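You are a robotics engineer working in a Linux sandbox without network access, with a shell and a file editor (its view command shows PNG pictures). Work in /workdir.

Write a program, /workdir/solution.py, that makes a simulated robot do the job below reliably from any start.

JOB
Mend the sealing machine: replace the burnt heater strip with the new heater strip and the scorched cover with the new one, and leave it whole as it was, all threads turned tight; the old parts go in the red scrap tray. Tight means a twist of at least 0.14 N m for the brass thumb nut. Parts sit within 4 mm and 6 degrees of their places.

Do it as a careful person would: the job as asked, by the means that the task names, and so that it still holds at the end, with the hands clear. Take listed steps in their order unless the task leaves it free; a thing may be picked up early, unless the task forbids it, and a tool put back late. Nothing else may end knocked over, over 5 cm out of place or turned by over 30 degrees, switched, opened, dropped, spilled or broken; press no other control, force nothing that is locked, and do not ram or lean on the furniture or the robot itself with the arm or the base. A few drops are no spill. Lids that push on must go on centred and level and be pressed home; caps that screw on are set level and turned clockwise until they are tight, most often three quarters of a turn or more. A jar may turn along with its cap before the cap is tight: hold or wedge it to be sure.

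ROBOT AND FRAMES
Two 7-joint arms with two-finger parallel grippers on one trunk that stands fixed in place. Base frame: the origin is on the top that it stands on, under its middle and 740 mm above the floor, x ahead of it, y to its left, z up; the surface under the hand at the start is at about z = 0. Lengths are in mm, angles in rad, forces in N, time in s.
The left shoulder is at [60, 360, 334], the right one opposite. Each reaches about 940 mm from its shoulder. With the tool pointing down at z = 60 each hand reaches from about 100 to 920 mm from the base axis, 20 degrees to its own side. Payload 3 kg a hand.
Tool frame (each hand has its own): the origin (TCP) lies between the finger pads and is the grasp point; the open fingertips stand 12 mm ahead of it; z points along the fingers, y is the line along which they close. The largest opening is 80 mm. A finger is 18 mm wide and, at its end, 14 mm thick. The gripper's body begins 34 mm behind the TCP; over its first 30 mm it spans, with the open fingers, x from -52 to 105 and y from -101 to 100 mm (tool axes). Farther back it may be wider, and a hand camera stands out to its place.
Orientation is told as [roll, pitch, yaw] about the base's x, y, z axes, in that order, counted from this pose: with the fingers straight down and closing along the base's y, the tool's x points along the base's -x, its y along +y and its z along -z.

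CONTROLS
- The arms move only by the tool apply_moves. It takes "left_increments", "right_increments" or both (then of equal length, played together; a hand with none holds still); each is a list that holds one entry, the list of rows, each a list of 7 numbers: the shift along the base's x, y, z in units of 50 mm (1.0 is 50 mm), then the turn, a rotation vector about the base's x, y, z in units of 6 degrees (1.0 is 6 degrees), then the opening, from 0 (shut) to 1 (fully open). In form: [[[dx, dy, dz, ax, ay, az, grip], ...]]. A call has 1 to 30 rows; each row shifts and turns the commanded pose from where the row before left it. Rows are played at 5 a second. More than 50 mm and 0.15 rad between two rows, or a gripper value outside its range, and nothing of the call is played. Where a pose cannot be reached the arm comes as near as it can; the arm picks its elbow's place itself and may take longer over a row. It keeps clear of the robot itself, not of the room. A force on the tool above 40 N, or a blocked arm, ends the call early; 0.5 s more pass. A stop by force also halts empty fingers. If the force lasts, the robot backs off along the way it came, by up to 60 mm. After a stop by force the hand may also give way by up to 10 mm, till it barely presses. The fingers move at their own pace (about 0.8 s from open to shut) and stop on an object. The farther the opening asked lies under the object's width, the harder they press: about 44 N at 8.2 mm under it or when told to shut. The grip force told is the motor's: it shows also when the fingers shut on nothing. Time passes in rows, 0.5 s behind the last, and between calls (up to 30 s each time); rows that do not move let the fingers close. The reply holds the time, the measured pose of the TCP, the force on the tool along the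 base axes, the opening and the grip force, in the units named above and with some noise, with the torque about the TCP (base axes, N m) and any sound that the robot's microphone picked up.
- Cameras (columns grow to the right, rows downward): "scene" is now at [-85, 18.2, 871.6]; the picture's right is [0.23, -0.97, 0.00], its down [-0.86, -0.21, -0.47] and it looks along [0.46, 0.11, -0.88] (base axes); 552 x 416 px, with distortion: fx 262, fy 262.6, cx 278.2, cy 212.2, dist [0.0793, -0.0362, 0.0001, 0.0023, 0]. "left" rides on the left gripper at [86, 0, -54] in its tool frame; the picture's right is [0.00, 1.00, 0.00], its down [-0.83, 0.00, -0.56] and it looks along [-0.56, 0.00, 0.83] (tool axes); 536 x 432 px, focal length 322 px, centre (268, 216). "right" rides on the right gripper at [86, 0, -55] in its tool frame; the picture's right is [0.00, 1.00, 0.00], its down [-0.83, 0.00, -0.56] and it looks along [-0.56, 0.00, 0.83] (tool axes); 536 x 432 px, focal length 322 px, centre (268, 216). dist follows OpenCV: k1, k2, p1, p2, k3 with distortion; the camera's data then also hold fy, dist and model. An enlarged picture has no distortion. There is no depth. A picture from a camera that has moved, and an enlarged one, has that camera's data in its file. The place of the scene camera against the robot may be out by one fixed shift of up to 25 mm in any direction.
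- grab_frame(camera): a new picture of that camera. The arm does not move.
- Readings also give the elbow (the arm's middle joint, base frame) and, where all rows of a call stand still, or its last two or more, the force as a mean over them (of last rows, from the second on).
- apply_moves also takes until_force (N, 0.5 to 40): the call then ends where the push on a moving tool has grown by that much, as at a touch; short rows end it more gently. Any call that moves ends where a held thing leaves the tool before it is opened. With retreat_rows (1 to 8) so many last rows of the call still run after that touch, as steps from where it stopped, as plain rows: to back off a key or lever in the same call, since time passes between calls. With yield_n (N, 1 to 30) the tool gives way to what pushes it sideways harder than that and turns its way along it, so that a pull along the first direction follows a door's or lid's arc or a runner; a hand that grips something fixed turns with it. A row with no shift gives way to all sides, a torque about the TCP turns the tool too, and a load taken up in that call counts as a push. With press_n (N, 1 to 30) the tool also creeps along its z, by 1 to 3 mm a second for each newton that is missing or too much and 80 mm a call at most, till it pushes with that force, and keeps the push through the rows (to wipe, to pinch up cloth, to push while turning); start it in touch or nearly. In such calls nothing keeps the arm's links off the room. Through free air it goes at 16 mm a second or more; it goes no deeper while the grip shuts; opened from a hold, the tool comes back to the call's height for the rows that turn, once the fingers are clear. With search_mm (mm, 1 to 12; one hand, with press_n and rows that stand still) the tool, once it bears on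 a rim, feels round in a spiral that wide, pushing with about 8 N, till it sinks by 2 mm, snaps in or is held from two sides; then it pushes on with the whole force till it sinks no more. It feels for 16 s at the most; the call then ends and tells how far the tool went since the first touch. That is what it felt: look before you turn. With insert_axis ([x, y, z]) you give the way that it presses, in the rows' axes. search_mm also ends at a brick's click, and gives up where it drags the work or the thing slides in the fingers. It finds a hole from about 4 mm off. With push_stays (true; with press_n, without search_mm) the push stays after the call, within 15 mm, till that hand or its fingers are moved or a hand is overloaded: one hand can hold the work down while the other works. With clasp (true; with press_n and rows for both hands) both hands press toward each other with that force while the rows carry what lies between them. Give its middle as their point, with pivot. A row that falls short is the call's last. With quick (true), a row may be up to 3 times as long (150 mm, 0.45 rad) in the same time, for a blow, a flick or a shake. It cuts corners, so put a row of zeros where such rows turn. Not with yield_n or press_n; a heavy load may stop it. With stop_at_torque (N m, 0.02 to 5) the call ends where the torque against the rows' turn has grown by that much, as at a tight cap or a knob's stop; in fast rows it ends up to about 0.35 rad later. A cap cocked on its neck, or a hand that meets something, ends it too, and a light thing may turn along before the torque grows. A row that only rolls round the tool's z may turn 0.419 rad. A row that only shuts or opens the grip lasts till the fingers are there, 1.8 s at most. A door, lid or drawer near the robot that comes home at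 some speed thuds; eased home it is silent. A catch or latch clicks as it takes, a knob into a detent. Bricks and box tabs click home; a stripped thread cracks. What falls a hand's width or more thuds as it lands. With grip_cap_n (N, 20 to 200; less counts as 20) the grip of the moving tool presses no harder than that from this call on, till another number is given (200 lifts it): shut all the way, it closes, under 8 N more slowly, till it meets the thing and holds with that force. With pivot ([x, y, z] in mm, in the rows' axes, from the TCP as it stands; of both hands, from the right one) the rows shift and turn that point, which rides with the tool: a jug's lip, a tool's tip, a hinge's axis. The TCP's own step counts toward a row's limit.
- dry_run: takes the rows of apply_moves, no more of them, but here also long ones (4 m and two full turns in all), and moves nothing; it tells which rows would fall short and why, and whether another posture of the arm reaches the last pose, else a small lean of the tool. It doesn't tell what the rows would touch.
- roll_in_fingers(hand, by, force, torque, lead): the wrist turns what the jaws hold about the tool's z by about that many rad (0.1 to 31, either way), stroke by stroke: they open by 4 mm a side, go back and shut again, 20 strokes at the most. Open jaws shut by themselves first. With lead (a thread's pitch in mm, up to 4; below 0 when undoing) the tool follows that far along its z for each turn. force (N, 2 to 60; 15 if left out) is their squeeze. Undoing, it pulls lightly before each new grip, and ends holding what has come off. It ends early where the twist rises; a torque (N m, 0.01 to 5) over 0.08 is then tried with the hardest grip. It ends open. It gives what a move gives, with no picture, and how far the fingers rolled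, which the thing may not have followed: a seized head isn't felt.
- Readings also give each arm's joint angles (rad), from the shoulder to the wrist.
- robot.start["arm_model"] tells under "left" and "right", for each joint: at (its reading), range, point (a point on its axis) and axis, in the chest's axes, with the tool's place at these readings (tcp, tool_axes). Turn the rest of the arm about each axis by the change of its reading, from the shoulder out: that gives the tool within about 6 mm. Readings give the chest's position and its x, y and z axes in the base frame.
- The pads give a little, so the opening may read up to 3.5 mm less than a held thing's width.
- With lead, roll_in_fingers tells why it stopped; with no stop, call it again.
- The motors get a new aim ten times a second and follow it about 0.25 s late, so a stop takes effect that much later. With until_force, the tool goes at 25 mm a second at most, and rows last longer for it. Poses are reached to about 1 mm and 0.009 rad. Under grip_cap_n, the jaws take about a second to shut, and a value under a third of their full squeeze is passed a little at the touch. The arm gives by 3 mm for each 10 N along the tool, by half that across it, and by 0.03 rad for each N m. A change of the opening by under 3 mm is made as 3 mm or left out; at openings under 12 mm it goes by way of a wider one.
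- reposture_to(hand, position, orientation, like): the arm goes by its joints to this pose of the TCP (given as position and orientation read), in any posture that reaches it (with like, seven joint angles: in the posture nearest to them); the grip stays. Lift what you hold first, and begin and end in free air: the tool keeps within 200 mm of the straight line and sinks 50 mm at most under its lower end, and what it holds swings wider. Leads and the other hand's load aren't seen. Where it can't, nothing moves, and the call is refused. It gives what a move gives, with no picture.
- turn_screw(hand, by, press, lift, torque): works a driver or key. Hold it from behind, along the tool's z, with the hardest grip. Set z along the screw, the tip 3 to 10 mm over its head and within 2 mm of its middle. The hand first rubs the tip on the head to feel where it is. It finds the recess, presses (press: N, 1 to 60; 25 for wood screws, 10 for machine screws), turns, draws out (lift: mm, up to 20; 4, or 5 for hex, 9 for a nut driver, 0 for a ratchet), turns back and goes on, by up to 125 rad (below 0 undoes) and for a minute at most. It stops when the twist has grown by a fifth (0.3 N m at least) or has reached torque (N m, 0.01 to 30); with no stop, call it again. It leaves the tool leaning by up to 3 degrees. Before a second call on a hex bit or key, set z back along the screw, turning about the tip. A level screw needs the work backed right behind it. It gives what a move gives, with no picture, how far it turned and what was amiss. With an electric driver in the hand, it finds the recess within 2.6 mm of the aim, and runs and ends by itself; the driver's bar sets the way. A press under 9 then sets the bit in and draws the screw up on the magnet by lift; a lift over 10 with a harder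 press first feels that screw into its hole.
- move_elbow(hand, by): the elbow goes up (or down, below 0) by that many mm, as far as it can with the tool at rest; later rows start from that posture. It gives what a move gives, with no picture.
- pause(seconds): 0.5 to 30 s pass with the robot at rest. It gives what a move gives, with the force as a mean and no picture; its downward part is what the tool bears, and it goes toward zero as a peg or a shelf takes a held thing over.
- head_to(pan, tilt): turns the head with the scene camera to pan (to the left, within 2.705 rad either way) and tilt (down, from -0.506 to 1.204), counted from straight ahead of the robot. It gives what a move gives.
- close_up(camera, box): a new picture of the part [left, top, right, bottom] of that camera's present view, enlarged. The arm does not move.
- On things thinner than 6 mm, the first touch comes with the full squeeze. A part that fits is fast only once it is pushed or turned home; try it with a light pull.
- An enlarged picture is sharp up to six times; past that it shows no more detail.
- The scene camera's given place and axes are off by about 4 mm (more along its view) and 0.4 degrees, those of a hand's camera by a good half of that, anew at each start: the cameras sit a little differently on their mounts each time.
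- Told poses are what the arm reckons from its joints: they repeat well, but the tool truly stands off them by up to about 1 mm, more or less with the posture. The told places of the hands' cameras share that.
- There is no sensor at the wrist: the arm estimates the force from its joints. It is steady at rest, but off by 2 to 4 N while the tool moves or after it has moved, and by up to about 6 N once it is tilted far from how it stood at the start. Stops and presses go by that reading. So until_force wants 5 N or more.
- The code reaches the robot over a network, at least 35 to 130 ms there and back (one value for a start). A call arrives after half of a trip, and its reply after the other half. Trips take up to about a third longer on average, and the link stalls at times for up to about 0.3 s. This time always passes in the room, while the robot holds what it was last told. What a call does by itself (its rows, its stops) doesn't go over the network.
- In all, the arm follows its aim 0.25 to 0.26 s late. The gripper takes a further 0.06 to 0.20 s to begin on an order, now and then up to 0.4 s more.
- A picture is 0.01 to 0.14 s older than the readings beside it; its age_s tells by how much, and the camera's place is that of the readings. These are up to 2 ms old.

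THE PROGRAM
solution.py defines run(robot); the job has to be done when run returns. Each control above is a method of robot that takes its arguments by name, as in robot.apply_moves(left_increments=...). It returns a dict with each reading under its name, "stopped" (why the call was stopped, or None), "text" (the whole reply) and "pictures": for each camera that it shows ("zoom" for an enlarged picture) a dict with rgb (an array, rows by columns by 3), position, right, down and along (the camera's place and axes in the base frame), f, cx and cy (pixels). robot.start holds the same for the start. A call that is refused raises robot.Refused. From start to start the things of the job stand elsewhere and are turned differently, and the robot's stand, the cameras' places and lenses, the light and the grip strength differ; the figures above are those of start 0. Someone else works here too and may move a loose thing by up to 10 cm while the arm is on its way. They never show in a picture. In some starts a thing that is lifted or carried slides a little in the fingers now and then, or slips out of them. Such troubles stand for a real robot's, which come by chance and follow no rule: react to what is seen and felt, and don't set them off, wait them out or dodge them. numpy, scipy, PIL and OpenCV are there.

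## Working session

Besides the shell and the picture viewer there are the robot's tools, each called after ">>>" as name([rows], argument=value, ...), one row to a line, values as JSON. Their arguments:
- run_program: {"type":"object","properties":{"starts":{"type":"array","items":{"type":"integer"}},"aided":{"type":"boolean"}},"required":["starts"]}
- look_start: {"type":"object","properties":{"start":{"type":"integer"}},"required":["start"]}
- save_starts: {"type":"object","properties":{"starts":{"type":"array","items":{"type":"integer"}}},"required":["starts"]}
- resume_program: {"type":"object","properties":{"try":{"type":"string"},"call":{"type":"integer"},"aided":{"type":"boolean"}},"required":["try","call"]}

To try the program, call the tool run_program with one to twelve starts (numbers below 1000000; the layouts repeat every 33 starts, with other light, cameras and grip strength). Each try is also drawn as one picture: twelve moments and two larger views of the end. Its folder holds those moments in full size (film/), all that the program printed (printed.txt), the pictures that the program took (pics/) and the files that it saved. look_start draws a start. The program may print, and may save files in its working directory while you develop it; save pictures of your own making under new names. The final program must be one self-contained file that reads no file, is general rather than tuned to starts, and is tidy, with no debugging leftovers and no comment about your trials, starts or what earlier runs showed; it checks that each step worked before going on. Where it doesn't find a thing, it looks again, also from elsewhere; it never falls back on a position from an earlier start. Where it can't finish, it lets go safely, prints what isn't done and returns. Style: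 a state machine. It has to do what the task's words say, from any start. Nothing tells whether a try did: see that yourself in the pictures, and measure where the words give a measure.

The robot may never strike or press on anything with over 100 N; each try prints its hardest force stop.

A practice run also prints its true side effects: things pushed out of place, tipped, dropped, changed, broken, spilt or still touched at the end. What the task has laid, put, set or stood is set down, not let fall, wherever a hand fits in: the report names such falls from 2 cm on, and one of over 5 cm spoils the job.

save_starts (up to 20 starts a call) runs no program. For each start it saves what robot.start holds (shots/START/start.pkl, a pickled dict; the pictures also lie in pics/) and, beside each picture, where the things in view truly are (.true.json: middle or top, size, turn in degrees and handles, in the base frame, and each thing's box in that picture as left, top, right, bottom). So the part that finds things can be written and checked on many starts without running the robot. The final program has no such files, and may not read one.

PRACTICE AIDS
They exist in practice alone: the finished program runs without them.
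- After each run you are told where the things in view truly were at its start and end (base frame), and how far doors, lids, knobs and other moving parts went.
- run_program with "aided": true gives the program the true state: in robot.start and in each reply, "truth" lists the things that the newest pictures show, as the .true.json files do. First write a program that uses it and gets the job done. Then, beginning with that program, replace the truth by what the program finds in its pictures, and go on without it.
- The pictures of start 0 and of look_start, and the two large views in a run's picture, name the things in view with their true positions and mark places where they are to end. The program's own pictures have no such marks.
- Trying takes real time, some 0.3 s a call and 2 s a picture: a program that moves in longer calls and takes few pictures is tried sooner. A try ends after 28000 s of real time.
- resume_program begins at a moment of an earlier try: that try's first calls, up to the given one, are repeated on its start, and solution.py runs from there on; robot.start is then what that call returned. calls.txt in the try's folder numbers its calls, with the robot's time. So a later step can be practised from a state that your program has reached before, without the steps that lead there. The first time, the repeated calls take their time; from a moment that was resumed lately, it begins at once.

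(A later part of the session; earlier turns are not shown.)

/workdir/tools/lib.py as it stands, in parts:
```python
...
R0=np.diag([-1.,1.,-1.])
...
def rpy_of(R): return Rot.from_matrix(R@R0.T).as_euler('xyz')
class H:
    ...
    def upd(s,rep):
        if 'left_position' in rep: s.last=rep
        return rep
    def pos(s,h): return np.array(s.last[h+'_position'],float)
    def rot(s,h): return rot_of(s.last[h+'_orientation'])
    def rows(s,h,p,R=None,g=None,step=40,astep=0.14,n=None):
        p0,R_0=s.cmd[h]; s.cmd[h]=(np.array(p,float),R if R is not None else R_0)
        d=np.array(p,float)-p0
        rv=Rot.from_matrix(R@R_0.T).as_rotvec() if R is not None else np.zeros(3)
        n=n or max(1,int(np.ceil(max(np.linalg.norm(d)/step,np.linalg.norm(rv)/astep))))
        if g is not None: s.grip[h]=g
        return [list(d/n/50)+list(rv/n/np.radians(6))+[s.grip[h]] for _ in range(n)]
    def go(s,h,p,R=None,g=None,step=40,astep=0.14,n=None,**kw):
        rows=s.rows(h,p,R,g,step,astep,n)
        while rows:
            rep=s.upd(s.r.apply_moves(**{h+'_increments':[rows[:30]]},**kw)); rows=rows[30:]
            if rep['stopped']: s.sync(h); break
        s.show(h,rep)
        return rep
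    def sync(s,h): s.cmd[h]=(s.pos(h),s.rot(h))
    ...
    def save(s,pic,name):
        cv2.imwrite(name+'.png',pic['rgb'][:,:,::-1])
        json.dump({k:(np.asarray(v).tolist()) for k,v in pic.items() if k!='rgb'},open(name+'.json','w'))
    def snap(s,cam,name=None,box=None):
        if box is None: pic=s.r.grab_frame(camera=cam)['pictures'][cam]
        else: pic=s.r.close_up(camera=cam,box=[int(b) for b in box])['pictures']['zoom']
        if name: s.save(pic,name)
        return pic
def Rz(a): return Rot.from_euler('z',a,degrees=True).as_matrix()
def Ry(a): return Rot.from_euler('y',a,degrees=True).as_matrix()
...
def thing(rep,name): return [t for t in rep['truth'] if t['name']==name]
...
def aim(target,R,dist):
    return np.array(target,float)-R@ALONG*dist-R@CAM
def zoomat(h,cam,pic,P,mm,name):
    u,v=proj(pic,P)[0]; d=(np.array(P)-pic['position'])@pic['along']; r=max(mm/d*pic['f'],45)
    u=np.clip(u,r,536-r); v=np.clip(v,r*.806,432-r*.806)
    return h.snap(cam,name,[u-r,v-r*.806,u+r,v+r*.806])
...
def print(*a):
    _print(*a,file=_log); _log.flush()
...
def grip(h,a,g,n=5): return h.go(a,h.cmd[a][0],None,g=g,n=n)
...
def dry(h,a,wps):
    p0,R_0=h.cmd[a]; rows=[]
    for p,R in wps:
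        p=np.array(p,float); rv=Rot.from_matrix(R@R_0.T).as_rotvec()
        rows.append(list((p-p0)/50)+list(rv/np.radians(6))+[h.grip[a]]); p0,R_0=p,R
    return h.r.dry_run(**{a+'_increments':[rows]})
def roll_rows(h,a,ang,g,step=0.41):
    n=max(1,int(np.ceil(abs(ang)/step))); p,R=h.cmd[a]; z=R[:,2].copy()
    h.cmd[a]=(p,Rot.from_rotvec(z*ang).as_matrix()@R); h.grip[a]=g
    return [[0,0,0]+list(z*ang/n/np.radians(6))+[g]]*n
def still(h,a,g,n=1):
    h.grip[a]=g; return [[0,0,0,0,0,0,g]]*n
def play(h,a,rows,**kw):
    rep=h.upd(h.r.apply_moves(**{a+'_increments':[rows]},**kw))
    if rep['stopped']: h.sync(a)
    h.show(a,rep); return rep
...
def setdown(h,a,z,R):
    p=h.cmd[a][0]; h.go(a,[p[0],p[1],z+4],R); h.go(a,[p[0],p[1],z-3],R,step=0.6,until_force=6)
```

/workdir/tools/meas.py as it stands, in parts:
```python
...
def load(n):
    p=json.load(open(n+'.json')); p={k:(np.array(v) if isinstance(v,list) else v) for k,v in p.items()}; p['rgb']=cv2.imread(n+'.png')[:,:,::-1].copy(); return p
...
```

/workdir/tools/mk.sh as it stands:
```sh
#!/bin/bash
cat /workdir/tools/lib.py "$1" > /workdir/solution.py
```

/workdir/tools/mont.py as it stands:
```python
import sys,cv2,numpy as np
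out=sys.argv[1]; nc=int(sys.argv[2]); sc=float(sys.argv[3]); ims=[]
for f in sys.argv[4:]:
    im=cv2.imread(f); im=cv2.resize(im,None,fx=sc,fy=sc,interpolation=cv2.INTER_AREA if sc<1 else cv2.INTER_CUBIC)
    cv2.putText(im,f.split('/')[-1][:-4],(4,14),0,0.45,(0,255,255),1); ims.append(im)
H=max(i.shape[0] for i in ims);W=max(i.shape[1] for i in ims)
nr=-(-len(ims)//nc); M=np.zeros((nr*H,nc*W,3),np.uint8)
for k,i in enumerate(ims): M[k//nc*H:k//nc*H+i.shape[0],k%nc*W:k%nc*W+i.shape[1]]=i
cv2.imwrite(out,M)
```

View /workdir/pics/m.png

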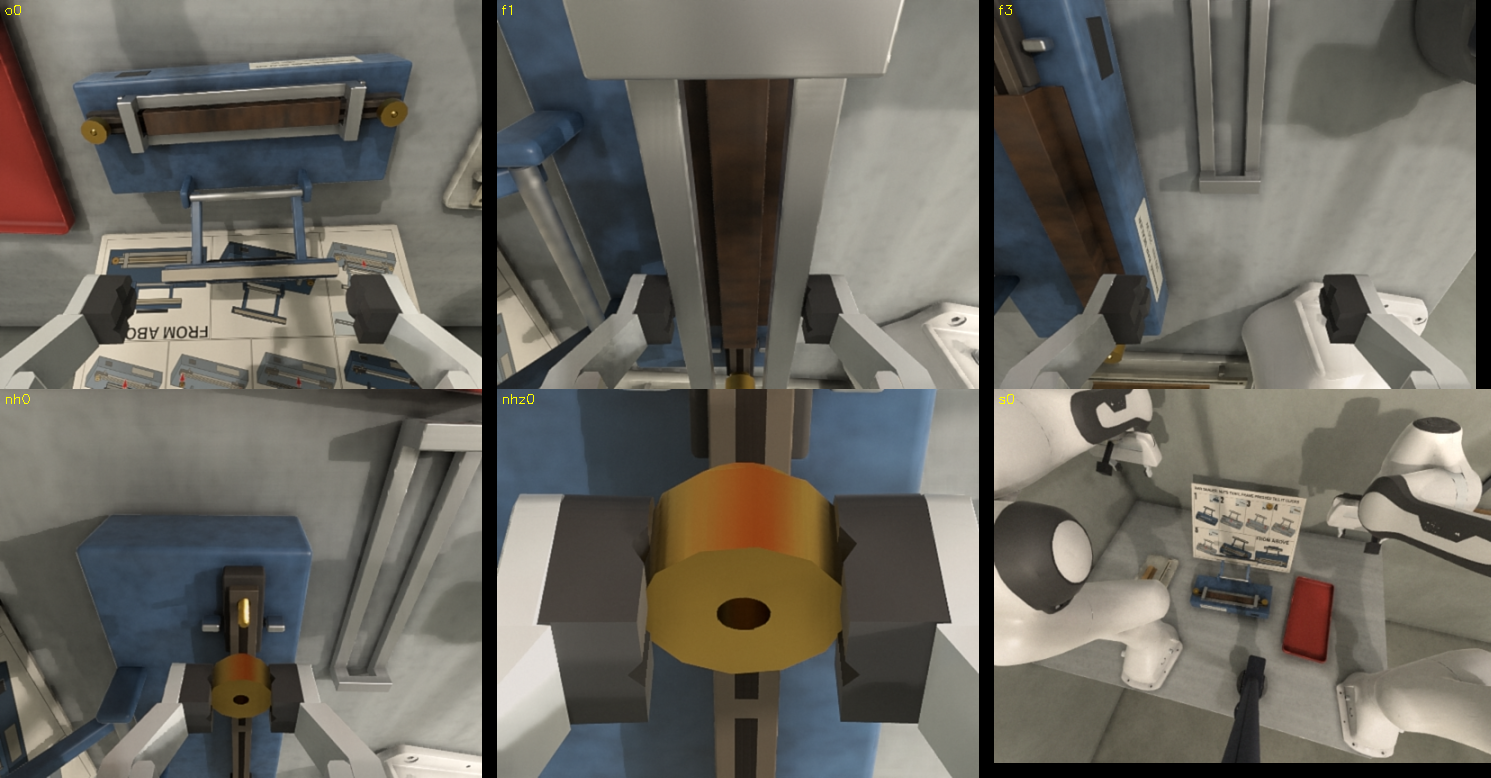

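```bash
cd /workdir/runs/013_start24; sed -e 's/{.left_mean force.*right_mean force.: /{/' -e 's/^ right //' -e 's/stop None//' -e 's/(right hand)//' log.txt | cut -c1-400 | sed -n '88,104p;119,129p'; grep -n "would meet\|joint [0-9]" log.txt ../013_start0/log.txt | grep -o "t [0-9.]* p \[[^]]*\]\|(row[^)]*)" | paste - - | head -20
```

```text
t 142.4 p [178.3, 196.8, 182.5] o [0.0, 0.0, 1.564] F [0.0, -0.3, -1.3] T [0.01, 0.03, 0.1] w 32.0 gf 0.1  {}
t 143.1 p [179.4, 196.8, 179.0] o [0.0, 0.0, 1.564] F [0.8, -0.8, -1.0] T [0.08, 0.06, 0.14] w 32.0 gf 0.1  {}
t 144.3 p [199.8, 217.9, 85.3] o [0.002, 0.002, 1.564] F [1.0, 0.7, -1.0] T [-0.12, 0.13, 0.02] w 32.0 gf 0.1  {}
t 145.0 p [200.5, 217.3, 81.2] o [0.0, 0.0, 1.564] F [0.9, 0.1, -0.4] T [-0.12, -0.03, 0.16] w 32.0 gf 0.1  {}
t 145.8 p [199.4, 218.3, 86.0] o [0.0, -0.002, 1.562] F [0.2, 0.0, -0.8] T [0.05, 0.08, -0.02] w 32.0 gf 0.1  {}
t 146.5 p [199.1, 218.5, 82.2] o [0.0, 0.0, 1.564] F [0.1, 0.6, 0.2] T [-0.1, -0.01, 0.12] w 32.0 gf 0.1  {}
J7 0.262
t 147.4 p [199.5, 218.3, 82.4] o [0.002, -0.002, 1.183] F [-1.5, 0.5, -2.1] T [-0.01, -0.21, 0.03] w 32.0 gf 0.1  {'right hand out of reach, approached as far as the arm can': "row 2 (row 2: the arm would meet the robot's body; short by 0.0 mm and 0.314 rad)"}
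J [0.621, 0.688, 0.723, 2.005, -0.696, 0.709, 0.602]
t 149.6 p [200.0, 218.0, 83.1] o [0.002, 0.004, -2.794] F [0.2, 0.2, -0.7] T [0.09, 0.04, 0.06] w 19.9 gf 21.4  {'right hand out of reach, approached as far as the arm can': "row 7 (row 7: the arm would meet the robot's body; short by 0.0 mm and 0.052 rad)"}
J [0.363, 0.923, 1.035, 1.969, -1.051, 0.916, -1.518]
t 151.7 p [199.9, 218.4, 82.8] o [0.007, -0.002, 1.181] F [0.1, 1.2, -2.2] T [-0.19, -0.02, 0.08] w 29.9 gf 0.0  {'right hand out of reach, approached as far as the arm can': "row 7 (row 7: the arm would meet the robot's body; short by 0.0 mm and 0.052 rad)"}
t 153.9 p [199.3, 218.0, 82.8] o [0.002, 0.0, -2.796] F [-3.7, 0.2, -2.4] T [-0.1, -0.16, 0.12] w 19.9 gf 21.1  {'right hand out of reach, approached as far as the arm can': "row 7 (row 7: the arm would meet the robot's body; short by 0.0 mm and 0.052 rad)"}
J [0.367, 0.92, 1.03, 1.969, -1.04, 0.913, -1.522]
t 156.0 p [199.6, 218.4, 82.5] o [0.002, -0.002, 1.175] F [0.0, 0.2, -0.6] T [-0.02, -0.01, 0.14] w 29.9 gf 0.1  {'right hand out of reach, approached as far as the arm can': "row 7 (row 7: the arm would meet the robot's body; short by 0.0 mm and 0.052 rad)"}
t 158.2 p [199.2, 218.0, 83.1] o [0.0, 0.002, -2.795] F [-2.9, -0.5, -2.1] T [-0.08, 0.11, -0.02] w 20.1 gf 20.9  {'right hand out of reach, approached as far as the arm can': "row 7 (row 7: the arm would meet the robot's body; short by 0.0 mm and 0.052 rad)"}
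J [0.36, 0.929, 1.04, 1.969, -1.052, 0.922, -1.518]
t 179.7 p [199.9, 218.8, 82.4] o [0.0, 0.0, 1.124] F [0.6, 0.5, -1.7] T [-0.06, 0.04, 0.04] w 29.9 gf 0.1  {'right hand out of reach, approached as far as the arm can': "row 8 (row 8: the arm would meet the robot's body; short by 0.0 mm and 0.367 rad)"}
t 182.1 p [198.5, 217.5, 82.9] o [0.002, 0.002, -2.738] F [-2.2, -4.1, -0.5] T [0.02, 0.01, 0.1] w 20.1 gf 21.5  {'right hand out of reach, approached as far as the arm can': "row 8 (row 8: the arm would meet the robot's body; short by 0.0 mm and 0.332 rad)"}
J [0.351, 0.941, 1.052, 1.969, -1.07, 0.932, -1.566]
t 184.8 p [199.2, 218.4, 82.4] o [-0.001, -0.003, 1.101] F [0.0, -0.2, -0.4] T [0.08, -0.05, 0.01] w 29.9 gf 0.1  {'right hand out of reach, approached as far as the arm can': "row 8 (row 8: the arm would meet the robot's body; short by 0.0 mm and 0.314 rad)"}
  truth brass thumb nut [199.0, 218.0, 76.0] -89.0 0 [69.0, 83.0]
  truth brass thumb nut [101.0, 120.0, 7.0] 23.0 0 [0.0, 14.0]
t 187.5 p [198.8, 217.7, 82.6] o [-0.002, 0.0, -2.794] F [-0.3, 0.2, -1.9] T [0.05, 0.02, 0.05] w 20.1 gf 19.7 stop stopped in row 9 : the arm was blocked (arm near the robot's body); the commanded pose is now the measured one {'right hand out of reach, approached as far as the arm can': "row 8 (row 8: the arm would meet the robot's body; short by 0.0 mm and 0.279 rad)"}
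J [0.353, 0.939, 1.049, 1.969, -1.063, 0.927, -1.515]
t 188.8 p [198.8, 217.7, 82.6] o [-0.002, 0.0, -2.796] F [0.1, 0.2, -2.2] T [0.05, 0.01, 0.06] w 20.1 gf 20.1 stop stopped in row 4 : the force on the tool changed by as much as was asked; the commanded pose now lies on the row's line, as far along as the tool got {}
t 189.5 p [199.7, 215.9, 96.8] o [0.002, -0.002, -2.798] F [0.0, -1.3, -17.1] T [-0.05, -0.01, 0.02] w 20.1 gf 19.8  {}
t 190.5 p [198.5, 217.7, 103.0] o [-0.005, 0.0, 2.869] F [-0.4, 0.3, -1.2] T [0.05, -0.14, 0.04] w 14.5 gf 0.1 stop stopped in row 2 : the held thing left the tool; the commanded pose is now the measured one {}
t 20.6 p [100.8, -29.0, 107.1]	(row 1: the arm would meet the robot's body; short by 28.0 mm and 0.0 rad)
t 141.4 p [179.6, 196.2, 226.5]	(row 4: the arm would meet the other arm; short by 29.0 mm and 0.0 rad)
t 147.4 p [199.5, 218.3, 82.4]	(row 2: the arm would meet the robot's body; short by 0.0 mm and 0.314 rad)
t 149.6 p [200.0, 218.0, 83.1]	(row 7: the arm would meet the robot's body; short by 0.0 mm and 0.052 rad)
t 151.7 p [199.9, 218.4, 82.8]	(row 7: the arm would meet the robot's body; short by 0.0 mm and 0.052 rad)
t 153.9 p [199.3, 218.0, 82.8]	(row 7: the arm would meet the robot's body; short by 0.0 mm and 0.052 rad)
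t 156.0 p [199.6, 218.4, 82.5]	(row 7: the arm would meet the robot's body; short by 0.0 mm and 0.052 rad)
t 158.2 p [199.2, 218.0, 83.1]	(row 7: the arm would meet the robot's body; short by 0.0 mm and 0.052 rad)
t 160.3 p [199.5, 218.4, 82.4]	(row 7: the arm would meet the robot's body; short by 0.0 mm and 0.052 rad)
t 162.5 p [199.2, 217.9, 82.9]	(row 7: the arm would meet the robot's body; short by 0.0 mm and 0.052 rad)
t 164.6 p [199.9, 218.6, 82.2]	(row 7: the arm would meet the robot's body; short by 0.0 mm and 0.052 rad)
t 166.9 p [198.8, 217.7, 82.7]	(row 7: the arm would meet the robot's body; short by 0.0 mm and 0.052 rad)
t 169.7 p [199.5, 218.7, 82.8]	(row 8: the arm would meet the robot's body; short by 0.0 mm and 0.384 rad)
t 172.2 p [198.8, 217.9, 83.1]	(row 8: the arm would meet the robot's body; short by 0.0 mm and 0.384 rad)
t 174.6 p [199.7, 218.3, 82.4]	(row 8: the arm would meet the robot's body; short by 0.0 mm and 0.384 rad)
t 176.9 p [198.5, 217.6, 82.9]	(row 8: the arm would meet the robot's body; short by 0.0 mm and 0.384 rad)
t 179.7 p [199.9, 218.8, 82.4]	(row 8: the arm would meet the robot's body; short by 0.0 mm and 0.367 rad)
t 182.1 p [198.5, 217.5, 82.9]	(row 8: the arm would meet the robot's body; short by 0.0 mm and 0.332 rad)
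t 184.8 p [199.2, 218.4, 82.4]	(row 8: the arm would meet the robot's body; short by 0.0 mm and 0.314 rad)
t 187.5 p [198.8, 217.7, 82.6]	(row 8: the arm would meet the robot's body; short by 0.0 mm and 0.279 rad)
```

```bash
cd /workdir; cat >> tools/lib.py <<'E'
def fk(model,q):
    p=np.array(model['tcp'],float); A=np.array(model['tool_axes'],float).T
    for i in range(6,-1,-1):
        M=Rot.from_rotvec(np.array(model['axis'][i])*(q[i]-model['at'][i])).as_matrix(); c=np.array(model['point'][i])
        p=c+M@(p-c); A=M@A
    return p+[0,0,334],Rot.from_matrix(A).as_matrix()
E
cat > tools/e11.py <<'E'
import re
def run(robot):
    h=H(robot); a='right'; h.show=lambda *a,**k:None; np.set_printoptions(precision=2,suppress=True,linewidth=200)
    m=robot.start['arm_model']['left']
    p=h.pos(a); h.go(a,[p[0],p[1],max(p[2],330)]); h.go(a,[330,0,330],Rz(60)@R0); h.go(a,[230,100,200],Rz(140)@R0)
    def test(name):
        print(name,h.pos('left'),h.last['left_joint angles'],h.last['left_elbow'])
        for (x,y) in [(202,284),(245,286),(200,219)]:
            b=np.degrees(np.arctan2(360-y,60-x)); out=[]
            for z in (82,105,130,170):
                for d in ((-60,-45,-30,0,30,45,60) if z==82 else (0,)):
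                    R=Rz(b)@R0
                    t=dry(h,a,[([x+20,y-60,z+10],R),([x,y,z],R),([x,y,z],Rz(b+d)@R0)])['text']
                    out.append('%d/%d:%s'%(z,d,'ok' if 'every' in t else ('A' if 'other arm' in t else 'B' if 'body' in t else 'J')+'/'.join(re.findall(r'short by ([\d.]+) mm and ([\d.]+)',t)[0])))
            print('  ',x,y,' '.join(out))
    h.go('left',[450,470,400]); test('A')
    h.go('left',[480,360,450]); test('B')
    for name,q in dict(D=[0.3,-0.9,-1.0,2.3,-0.7,1.3,-0.6],E=[0.5,-1.2,-1.3,2.2,-1.0,1.3,-0.6]).items():
        P,R=fk(m,q); print(P,rpy_of(R))
        try:
            rep=h.upd(robot.reposture_to(hand='left',position=list(P),orientation=list(rpy_of(R)),like=q)); h.sync('left'); test(name); h.snap('scene','s'+name)
        except robot.Refused as e: print('refused',e)
    x,y=202,284; b=np.degrees(np.arctan2(360-y,60-x))
    h.go(a,[x+20,y-60,120],Rz(b)@R0); rep=h.go(a,[x,y,105],Rz(b)@R0); print(rep['text']); h.snap('scene','sx'); h.snap(a,'rx')
E
tools/mk.sh tools/e11.py
```

```text
(no output)
```

>>> run_program(starts=[30], aided=true)

```text
start 30: the program ran to its end; ended at 23 s after 133 calls; force stops 2, the hardest at 43 N; side effects: none; picture: runs/014_start30/film.png
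truly, at the start (base frame, mm): bar sealer middle [229.0, 156.0, 44.0], turned -89.0 degrees; new heater strip middle [272.0, 458.0, 21.0], turned 5.0 degrees; new cover middle [267.0, 520.0, 15.0], turned 5.0 degrees; clip frame middle [204.0, 156.0, 66.0], turned -89.0 degrees; brass thumb nut middle [201.0, 284.0, 74.0], turned -89.0 degrees; brass thumb nut middle [207.0, 28.0, 74.0], turned -89.0 degrees; burnt heater strip middle [204.0, 156.0, 65.0], turned -89.0 degrees; scorched cover middle [204.0, 156.0, 61.0], turned -89.0 degrees; red scrap tray top [203.0, -136.0, 6.0], turned -95.0 degrees; sealer leaflet middle [487.0, 155.0, 133.0], turned -92.0 degrees; bar sealer arm middle [326.0, 159.0, 122.0], turned to 135.0 degrees (shut 0.0, open 135.0); spares tray middle [269.0, 494.0, 9.0], turned -85.0 degrees
truly, at the end (base frame, mm): bar sealer middle [229.0, 156.0, 44.0], turned -89.0 degrees; new heater strip middle [272.0, 458.0, 21.0], turned 5.0 degrees; new cover middle [267.0, 520.0, 15.0], turned 5.0 degrees; clip frame middle [204.0, 156.0, 66.0], turned -89.0 degrees; brass thumb nut middle [201.0, 284.0, 74.0], turned -89.0 degrees; brass thumb nut middle [207.0, 28.0, 74.0], turned -89.0 degrees; burnt heater strip middle [204.0, 156.0, 65.0], turned -89.0 degrees; scorched cover middle [204.0, 156.0, 61.0], turned -89.0 degrees; red scrap tray top [203.0, -136.0, 6.0], turned -95.0 degrees; bar sealer arm middle [326.0, 159.0, 122.0], turned to 135.0 degrees (shut 0.0, open 135.0); spares tray middle [269.0, 494.0, 9.0], turned -85.0 degrees; sealer leaflet middle [487.0, 155.0, 133.0], turned -92.0 degrees; red scrap tray middle [203.0, -136.0, 12.0], turned -95.0 degrees
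truly, parts that move: bar sealer arm turns from 0 (shut) to 135 (open) degrees: 135 at the start, 135 to 135 on the way, 135 at the end
```

```bash
cd /workdir/runs/014_start30; cat log.txt | grep -v '^left_\|^chest'; python3 ../../tools/mont.py /workdir/pics/m.png 3 0.9 sD.png sx.png rx.png
```

```text
A [450.  469.5 399.9] [-0.407, -0.485, 0.115, 2.381, 0.054, 1.243, -0.323] [-5.0, 322.0, 652.1]
   202 284 82/-60:B0.0/0.332 82/-45:B0.0/0.122 82/-30:ok 82/0:ok 82/30:ok 82/45:B0.0/0.087 82/60:B0.0/0.349 105/0:ok 130/0:ok 170/0:ok
   245 286 82/-60:ok 82/-45:ok 82/-30:ok 82/0:ok 82/30:ok 82/45:ok 82/60:ok 105/0:ok 130/0:ok 170/0:ok
   200 219 82/-60:ok 82/-45:ok 82/-30:ok 82/0:ok 82/30:ok 82/45:ok 82/60:ok 105/0:ok 130/0:ok 170/0:ok
B [480.  359.8 450.2] [-0.316, -0.461, 0.26, 2.218, 0.113, 1.37, -0.105] [1.2, 319.0, 653.0]
   202 284 82/-60:B0.0/0.332 82/-45:B0.0/0.07 82/-30:ok 82/0:ok 82/30:ok 82/45:B0.0/0.087 82/60:B0.0/0.349 105/0:ok 130/0:ok 170/0:ok
   245 286 82/-60:ok 82/-45:ok 82/-30:ok 82/0:ok 82/30:ok 82/45:ok 82/60:ok 105/0:ok 130/0:ok 170/0:ok
   200 219 82/-60:ok 82/-45:ok 82/-30:ok 82/0:ok 82/30:ok 82/45:ok 82/60:ok 105/0:ok 130/0:ok 170/0:ok
[325.2  728.41 400.2 ] [ 0.08 -0.16 -0.22]
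D [362.7 653.7 475.1] [0.115, -0.768, -0.665, 2.285, -0.461, 1.299, -0.503] [-106.0, 430.0, 606.9]
   202 284 82/-60:B0.0/0.349 82/-45:B0.0/0.105 82/-30:ok 82/0:ok 82/30:ok 82/45:B0.0/0.07 82/60:B0.0/0.349 105/0:ok 130/0:ok 170/0:ok
   245 286 82/-60:ok 82/-45:ok 82/-30:ok 82/0:ok 82/30:ok 82/45:ok 82/60:ok 105/0:ok 130/0:ok 170/0:ok
   200 219 82/-60:ok 82/-45:ok 82/-30:ok 82/0:ok 82/30:ok 82/45:ok 82/60:ok 105/0:ok 130/0:ok 170/0:ok
[308.63 816.99 324.49] [ 0.05 -0.28 -0.2 ]
E [361.8 654.7 474. ] [0.134, -0.791, -0.675, 2.297, -0.499, 1.293, -0.49] [-110.9, 435.1, 602.0]
   202 284 82/-60:B0.0/0.349 82/-45:B0.0/0.087 82/-30:ok 82/0:ok 82/30:ok 82/45:B0.0/0.087 82/60:B0.0/0.349 105/0:ok 130/0:ok 170/0:ok
   245 286 82/-60:ok 82/-45:ok 82/-30:ok 82/0:ok 82/30:ok 82/45:ok 82/60:ok 105/0:ok 130/0:ok 170/0:ok
   200 219 82/-60:ok 82/-45:ok 82/-30:ok 82/0:ok 82/30:ok 82/45:ok 82/60:ok 105/0:ok 130/0:ok 170/0:ok
time_s: 23.1
right_position: [201.9, 284.3, 105.5]
right_orientation: [0.0, 0.004, 2.644]
right_contact_force: [0.0, 0.2, 2.7]
right_torque: [-0.04, 0.01, -0.02]
right_width: 80.0
right_grasp_force: 0.0
right_joint angles: [1.009, 0.672, 0.384, 1.765, -0.346, 0.773, -1.079]
right_elbow: [171.1, -127.1, 533.9]
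right joints allow a turn about the tool's z of: [0.0, -0.698]
head pan, tilt: [0.403, 1.112]
stops so far: 2, the hardest at 43 N
```

```bash
cd /workdir
cat > tools/ortho.py <<'E'
import numpy as np,cv2,pickle,sys
def proj(p,P):
    d=P-p['position']; z=d@p['along']; x=d@p['right']/z; y=d@p['down']/z
    if 'dist' in p:
        k1,k2,p1,p2,k3=p['dist']; r2=x*x+y*y; k=1+k1*r2+k2*r2*r2+k3*r2**3
        x,y=x*k+2*p1*x*y+p2*(r2+2*x*x),y*k+p1*(r2+2*y*y)+2*p2*x*y
    return p['cx']+p['f']*x,p['cy']+p.get('fy',p['f'])*y
ims=[]
for s in map(int,sys.argv[1:]):
    p=pickle.load(open(f'/workdir/shots/{s}/start.pkl','rb'))['pictures']['scene']
    X,Y=np.meshgrid(np.arange(850,-250,-4.),np.arange(850,-650,-4.),indexing='ij')
    u,v=proj(p,np.stack([X,Y,0*X],-1)); im=cv2.remap(p['rgb'][:,:,::-1].copy(),u.astype('f4'),v.astype('f4'),1)
    for x in range(-200,801,200):
        for y in range(-600,801,200): cv2.circle(im,((850-y)//4,(850-x)//4),2,(0,255,0) if (x,y)!=(0,0) else (0,0,255),-1)
    cv2.putText(im,str(s),(4,14),0,0.5,(0,255,255),1); ims.append(im)
cv2.imwrite('/workdir/pics/m.png',np.vstack([np.hstack(ims[i:i+4]) for i in range(0,len(ims),4)]))
E
python3 tools/ortho.py 0 3 5 8 14 17 19 23 24 28 31 32
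```

```text
(no output)
```

View /workdir/pics/m.png

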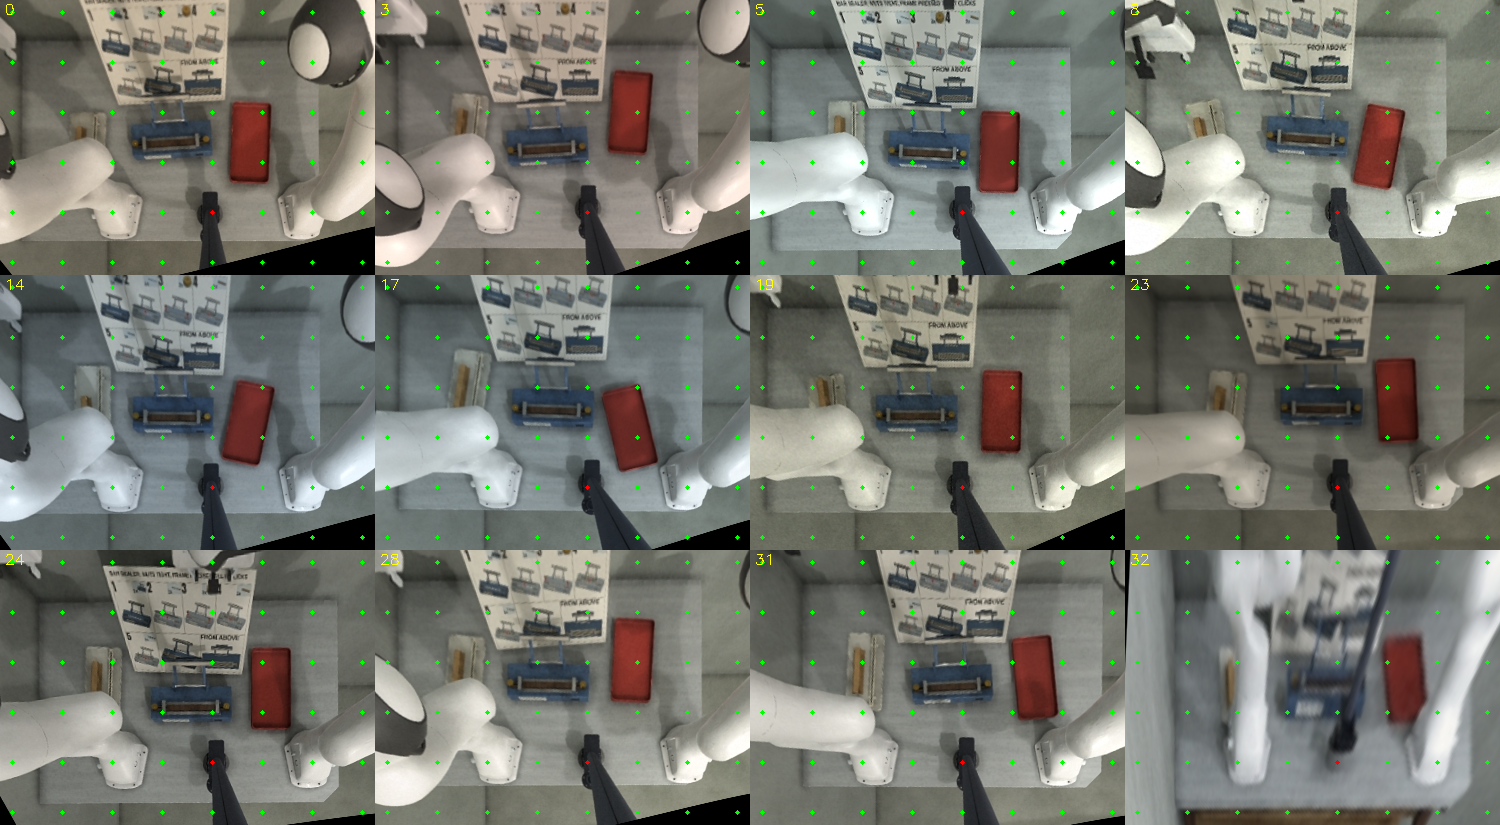

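```bash
cd /workdir; cat shots/32/pics/000_scene.json; echo; cat shots/32/pics/000_right.json; echo; python3 - <<'E'
import pickle,numpy as np
for s in range(33):
    st=pickle.load(open(f'/workdir/shots/{s}/start.pkl','rb')); p=st['pictures']
    if s in (0,1,2,3,30,31,32): print(s,[ (k,v['rgb'].shape,v['f'],'dist' in v) for k,v in p.items()],p['scene']['position'],st.get('head pan, tilt'),st['left_orientation'],st['right_orientation'])
E
python3 tools/mont.py pics/m.png 3 0.9 shots/32/pics/000_{scene,right,left}.png
```

```text
{"position": [-1932.7, 480.4, 1261.6], "right": [-0.6825, -0.7309, 0.0], "down": [-0.3681, 0.3437, -0.8639], "along": [0.6315, -0.5896, -0.5036], "f": 272.9, "cx": 278.2, "cy": 212.2, "fy": 273.5, "dist": [0.0793, -0.0362, 0.0001, 0.0023, 0], "model": "radial", "age_s": 0.044}
{"position": [399.2, -21.4, 404.2], "right": [-0.0002, 1.0, 0.0], "down": [0.8258, 0.0, 0.5641], "along": [0.5641, 0.0001, -0.8258], "f": 321.5, "cx": 268.0, "cy": 216.0, "age_s": 0.031}
0 [('scene', (416, 552, 3), 262.0, True), ('right', (432, 536, 3), 321.5, False), ('left', (432, 536, 3), 321.5, False)] [-85.   18.2 871.6] [0.237, 1.075] [0.002, 0.0, -0.001] [0.0, 0.0, 0.0]
1 [('scene', (416, 552, 3), 231.2, True), ('right', (432, 536, 3), 321.5, False), ('left', (432, 536, 3), 321.5, False)] [-83.9  17.2 872.2] [0.222, 1.066] [0.0, 0.002, 0.001] [0.002, 0.0, -0.002]
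2 [('scene', (416, 552, 3), 241.7, True), ('right', (432, 536, 3), 321.5, False), ('left', (432, 536, 3), 321.5, False)] [-93.8  14.3 864.3] [0.213, 1.176] [0.0, 0.0, -0.002] [0.0, 0.0, 0.0]
3 [('scene', (416, 552, 3), 246.6, True), ('right', (432, 536, 3), 321.5, False), ('left', (432, 536, 3), 321.5, False)] [-89.8  22.9 868.8] [0.316, 1.114] [0.0, 0.0, 0.0] [0.0, 0.0, -0.002]
30 [('scene', (416, 552, 3), 241.2, True), ('right', (432, 536, 3), 321.5, False), ('left', (432, 536, 3), 321.5, False)] [-92.   29.  868.9] [0.403, 1.112] [0.0, -0.002, -0.002] [0.0, 0.0, -0.002]
31 [('scene', (416, 552, 3), 228.0, True), ('right', (432, 536, 3), 321.5, False), ('left', (432, 536, 3), 321.5, False)] [-89.   13.  867.5] [0.18, 1.131] [0.0, 0.002, -0.001] [0.0, 0.002, -0.002]
32 [('scene', (416, 552, 3), 272.9, True), ('right', (432, 536, 3), 321.5, False), ('left', (432, 536, 3), 321.5, False)] [-1932.7   480.4  1261.6] None [0.0, 0.0, 0.0] [0.0, -0.002, 0.0]
```

View /workdir/pics/m.png

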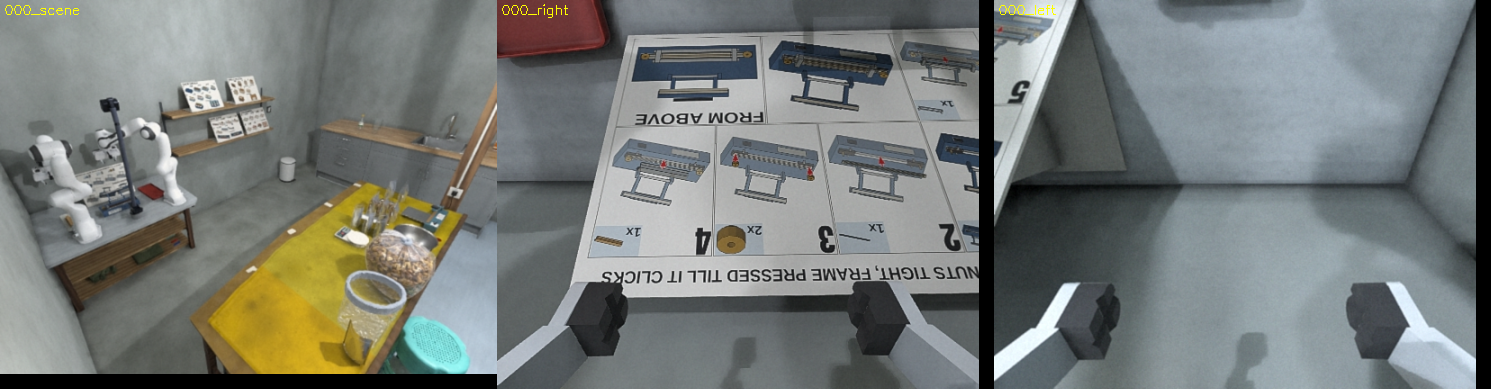

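```bash
cd /workdir
sed -i "s/            if rep\['stopped'\]: s.sync(h); break/            if rep['stopped'] or any('out of reach' in k for k in rep): s.sync(h); break/; s/    if rep\['stopped'\]: h.sync(a)/    if rep['stopped'] or any('out of reach' in k for k in rep): h.sync(a)/" tools/lib.py
cat >> tools/lib.py <<'E'
def fine(h,a,P,R,up=4):
    P=np.array(P,float)
    for i in range(3):
        h.go(a,P+[0,0,up],R); h.go(a,P,R,n=1)
        e=P-h.pos(a); w=Rot.from_matrix(R@h.rot(a).T).as_rotvec()
        if np.abs(e).max()<0.4 and np.abs(w).max()<0.004: break
        h.cmd[a]=(P-e*.8,Rot.from_rotvec(-w*.7).as_matrix()@R)
    return np.zeros(3)
_snap=H.snap
def snap(s,cam,name=None,box=None):
    rep=s.r.grab_frame(camera=cam) if box is None else s.r.close_up(camera=cam,box=[int(b) for b in box])
    pic=rep['pictures'][cam if box is None else 'zoom']
    if 'truth' in rep: s.truth=rep['truth']
    if name:
        q=dict(pic)
        if cam!='scene': q.update(tcp=s.pos(cam),rpy=s.last[cam+'_orientation'],width=s.last[cam+'_width'])
        s.save(q,name); json.dump(getattr(s,'truth',[]),open(name+'.true','w'))
    return pic
H.snap=snap
def free_range(h,a,mid):
    p,R=h.cmd[a]; out=[]
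    for sg in(-1,1):
        rows=[[0,0,0,0,0,sg*10/6,h.grip[a]]]*14
        t=h.r.dry_run(**{a+'_increments':[rows]})['text']
        import re
        m=re.search(r'row (\d+)',t); out.append(140 if 'every' in t else (int(m.group(1))-1)*10)
    return out
E
cat > tools/e12.py <<'E'
def run(robot):
    h=H(robot); a='right'
    T=thing(robot.start,'brass thumb nut'); N=sorted([np.array(t['centre']) for t in T],key=lambda p:p[1])
    for n in N: n[2]=0
    C=(N[0]+N[1])/2; u=(N[1]-N[0])/np.linalg.norm(N[1]-N[0]); yaw=np.degrees(np.arctan2(u[1],u[0])); v=np.array([u[1],-u[0],0])
    tray=thing(robot.start,'red scrap tray')[0]; TC=np.array(tray['top']); TC[2]=0; ty=tray['yaw']+90; tv=Rz(ty)@[0,1,0]
    S=thing(robot.start,'new heater strip')[0]; K=thing(robot.start,'new cover')[0]
    Z=lambda z:np.array([0,0,z]); R=Rz(yaw)@R0
    def fingers(a,tag):
        for g,box in((1,[60,225,260,386]),(1,[276,225,476,386]),(0.25,[150,242,386,432]),(1,None)):
            if h.grip[a]!=g: grip(h,a,g,2)
            h.snap(a,'%s_fing%d_%d'%(tag,g*80,box[0] if box else 0),box)
    def view(a,name,T,Rv,d,zs=()):
        h.go(a,aim(T,Rv,d),Rv); h.upd(robot.pause(seconds=.5)); p=h.snap(a,name)
        for k,P in enumerate(zs):
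            uv=proj(p,P)[0]
            if 20<uv[0]<516 and 20<uv[1]<412: zoomat(h,a,p,P,45,name+'_z%d'%k)
    # left: spares and sealer views
    p=h.pos(a); h.go(a,[p[0],p[1],max(p[2],340)]); h.go(a,[400,-250,350])
    l='left'; p=h.pos(l); h.go(l,[p[0],p[1],max(p[2],340)])
    view(l,'Lsp0',[310,460,20],Ry(30)@R0,380); fingers(l,'L')
    view(l,'Lsp1',S['centre'],Rz(S['yaw'])@Ry(30)@R0,260)
    h.go(l,[340,330,300],Rz(-45)@Ry(30)@R0)
    for k,(y,le,d,al) in enumerate([(-90,30,280,0),(-90,30,170,70),(-90,30,170,-90),(-50,25,260,-20),(-130,25,260,-20),(-10,25,280,-40),(-90,10,260,-80),(-90,45,240,0)]):
        view(l,'Lc%d'%k,C+al*u+Z(70),Rz(yaw-90+y)@Ry(le)@R0,d,[N[0]+Z(75),N[1]+Z(75)] if k<3 else [])
    h.go(l,[340,330,330],Rz(-45)@Ry(30)@R0); h.go(l,[450,470,400],R0)
    # right: calibration views
    view(a,'Rs0',[270,40,30],Ry(20)@R0,420); fingers(a,'R')
    for k,(y,le,d,al) in enumerate([(0,20,280,-20),(0,0,230,-60),(45,10,240,-60),(90,10,240,-60),(90,30,170,-100),(135,10,240,-60),(180,15,240,-80),(225,15,240,-80)]):
        view(a,'Rc%d'%k,C+al*u+Z(70),Rz(yaw-90+y)@Ry(le)@R0,d,[N[0]+Z(75)])
    h.go(a,C+Z(200),Rz(150)@R0); h.go(a,C+Z(160),R,g=0.8)
    G=C-15*u
    o=fine(h,a,G+Z(66),R); grip(h,a,0,2); h.snap(a,'f0')
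    h.go(a,G+o+Z(72),R,step=1); h.go(a,G+o+Z(110),R,step=15); h.snap(a,'f1')
    F=np.array([450,-370,0])
    h.go(a,[C[0],-120,110],R); h.go(a,F+Z(80),R0); h.snap(a,'f1b'); setdown(h,a,12,R0); grip(h,a,0.8,2)
    h.go(a,F+Z(100),R0); h.snap(a,'f2'); h.go(a,F+Z(200),Ry(25)@R0); h.snap(a,'f3')
    h.go(a,[C[0],-100,160],R); h.go(a,C+Z(140),R,g=0.5); o=fine(h,a,C+Z(68),R); grip(h,a,0,2); h.snap(a,'c0')
    h.go(a,C+o+Z(80),R,step=2); h.go(a,C+o+Z(110),R)
    R2=Rz(ty)@R0
    h.go(a,[C[0],-60,110],R); h.go(a,TC+30*tv+Z(110),R2); h.snap(a,'c1'); setdown(h,a,22,R2); grip(h,a,0.5,2); h.go(a,TC+30*tv+Z(130),R2)
    h.go(a,[C[0],-60,130],R)
    for k,n in enumerate(N):
        b=np.degrees(np.arctan2(360-n[1],60-n[0])) if k else 115
        Rn=Rz(b)@R0
        h.go(a,C+Z(130),Rn,g=0.4); h.go(a,n+Z(120),Rn); h.snap(a,'n%d'%k); fine(h,a,n+Z(82),Rn)
        lo,hi=free_range(h,a,b); lo=min(lo,95); hi=min(hi,95); st=np.radians((lo+hi-10)//30*30); print('range',lo,hi,st)
        play(h,a,roll_rows(h,a,st/2+np.radians(lo-hi)/2,0.4))
        m=int(np.ceil(43/st))
        for s in range(m):
            rows=still(h,a,0.19)+roll_rows(h,a,-st,0.19)+still(h,a,0.19)
            if s<m-1: rows+=still(h,a,0.36)+roll_rows(h,a,st,0.36)+h.rows(a,h.cmd[a][0]+Z(st*.8/6.28),None,n=1)
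            rep=play(h,a,rows)
        p=h.cmd[a][0]; h.go(a,p+Z(14),None,step=1,until_force=6)
        p=h.cmd[a][0]; h.go(a,p+Z(15),None); h.go(a,h.cmd[a][0],Rn); 
        pic=h.snap(a,'nh%d'%k); zoomat(h,a,pic,h.pos(a)-Z(16),40,'nhz%d'%k)
        Q=C+52*v+(-125+45*k)*u; Rq=Rz(yaw-90)@R0
        h.go(a,C-110*u+Z(115),Rn); h.go(a,C-110*u+Z(115),Rq); h.go(a,Q+Z(110),Rq); setdown(h,a,66,Rq); grip(h,a,0.4,2); h.go(a,Q+Z(115),Rq); h.snap(a,'nt%d'%k); h.go(a,C-110*u+Z(130),Rq)
    h.go(a,C-60*u+Z(130),R,g=0.4); h.go(a,C+Z(130),R); h.snap(a,'t00'); o=fine(h,a,C+Z(74),R); grip(h,a,0,2); h.snap(a,'t0')
    h.go(a,C+o+Z(94),R,step=1.5,until_force=8); h.go(a,C+o+Z(115),R); h.snap(a,'t1')
    h.go(a,[C[0],-80,115],R); h.go(a,TC-25*tv+Z(115),R2); setdown(h,a,18.5,R2); grip(h,a,0.4,2); h.go(a,TC-25*tv+Z(200),R2); h.snap(a,'t2')
    h.go(a,C+Z(260),R0,g=1); h.snap(a,'o2')
    E=C-100*u+Z(62)
    for n,Rv,d in [('front',Ry(-15)@R0,170),('top',Ry(34)@R0,200),('side',Rz(90)@Ry(-20)@R0,190)]:
        h.go(a,aim(E,Rv,d)+Z(50),Rv); h.go(a,aim(E,Rv,d),Rv)
        p=h.snap(a,n); zoomat(h,a,p,E-10*u,50,n+'_z'); h.go(a,aim(E,Rv,d)+Z(80),Rv)
    h.go(a,[400,-250,350],R0)
    # left: pick the strip
    sc=np.array(S['centre']); sc[2]=0; Rs=Rz(S['yaw'])@Ry(30)@R0; G=sc-30*Rz(S['yaw'])@[1,0,0]
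    h.go(l,G+[60,0,200],Rs,g=0.4); h.go(l,G+Z(90),Rs); h.snap(l,'Lp0'); fine(h,l,G+Z(28),Rs); grip(h,l,0,2); h.snap(l,'Lp1')
    h.go(l,G+Z(60),Rs,step=10); h.go(l,G+[50,0,130],Rs); p=h.snap(l,'Lp2'); h.snap(l,'Lp2z',[200,0,336,110])
    Rt=Rz(yaw-180)@Ry(30)@R0
    h.go(l,[C[0]+40,330,170],Rz(-50)@Ry(30)@R0); h.go(l,C+30*u+Z(170),Rt); h.snap(l,'Lp3')
    fine(h,l,C+30*u+Z(110),Rt); h.snap(l,'Lp4'); fine(h,l,C+30*u+Z(95),Rt); h.snap(l,'Lp5'); h.snap(l,'Lp5z',[200,0,336,110])
E
tools/mk.sh tools/e12.py
```

```text
(no output)
```

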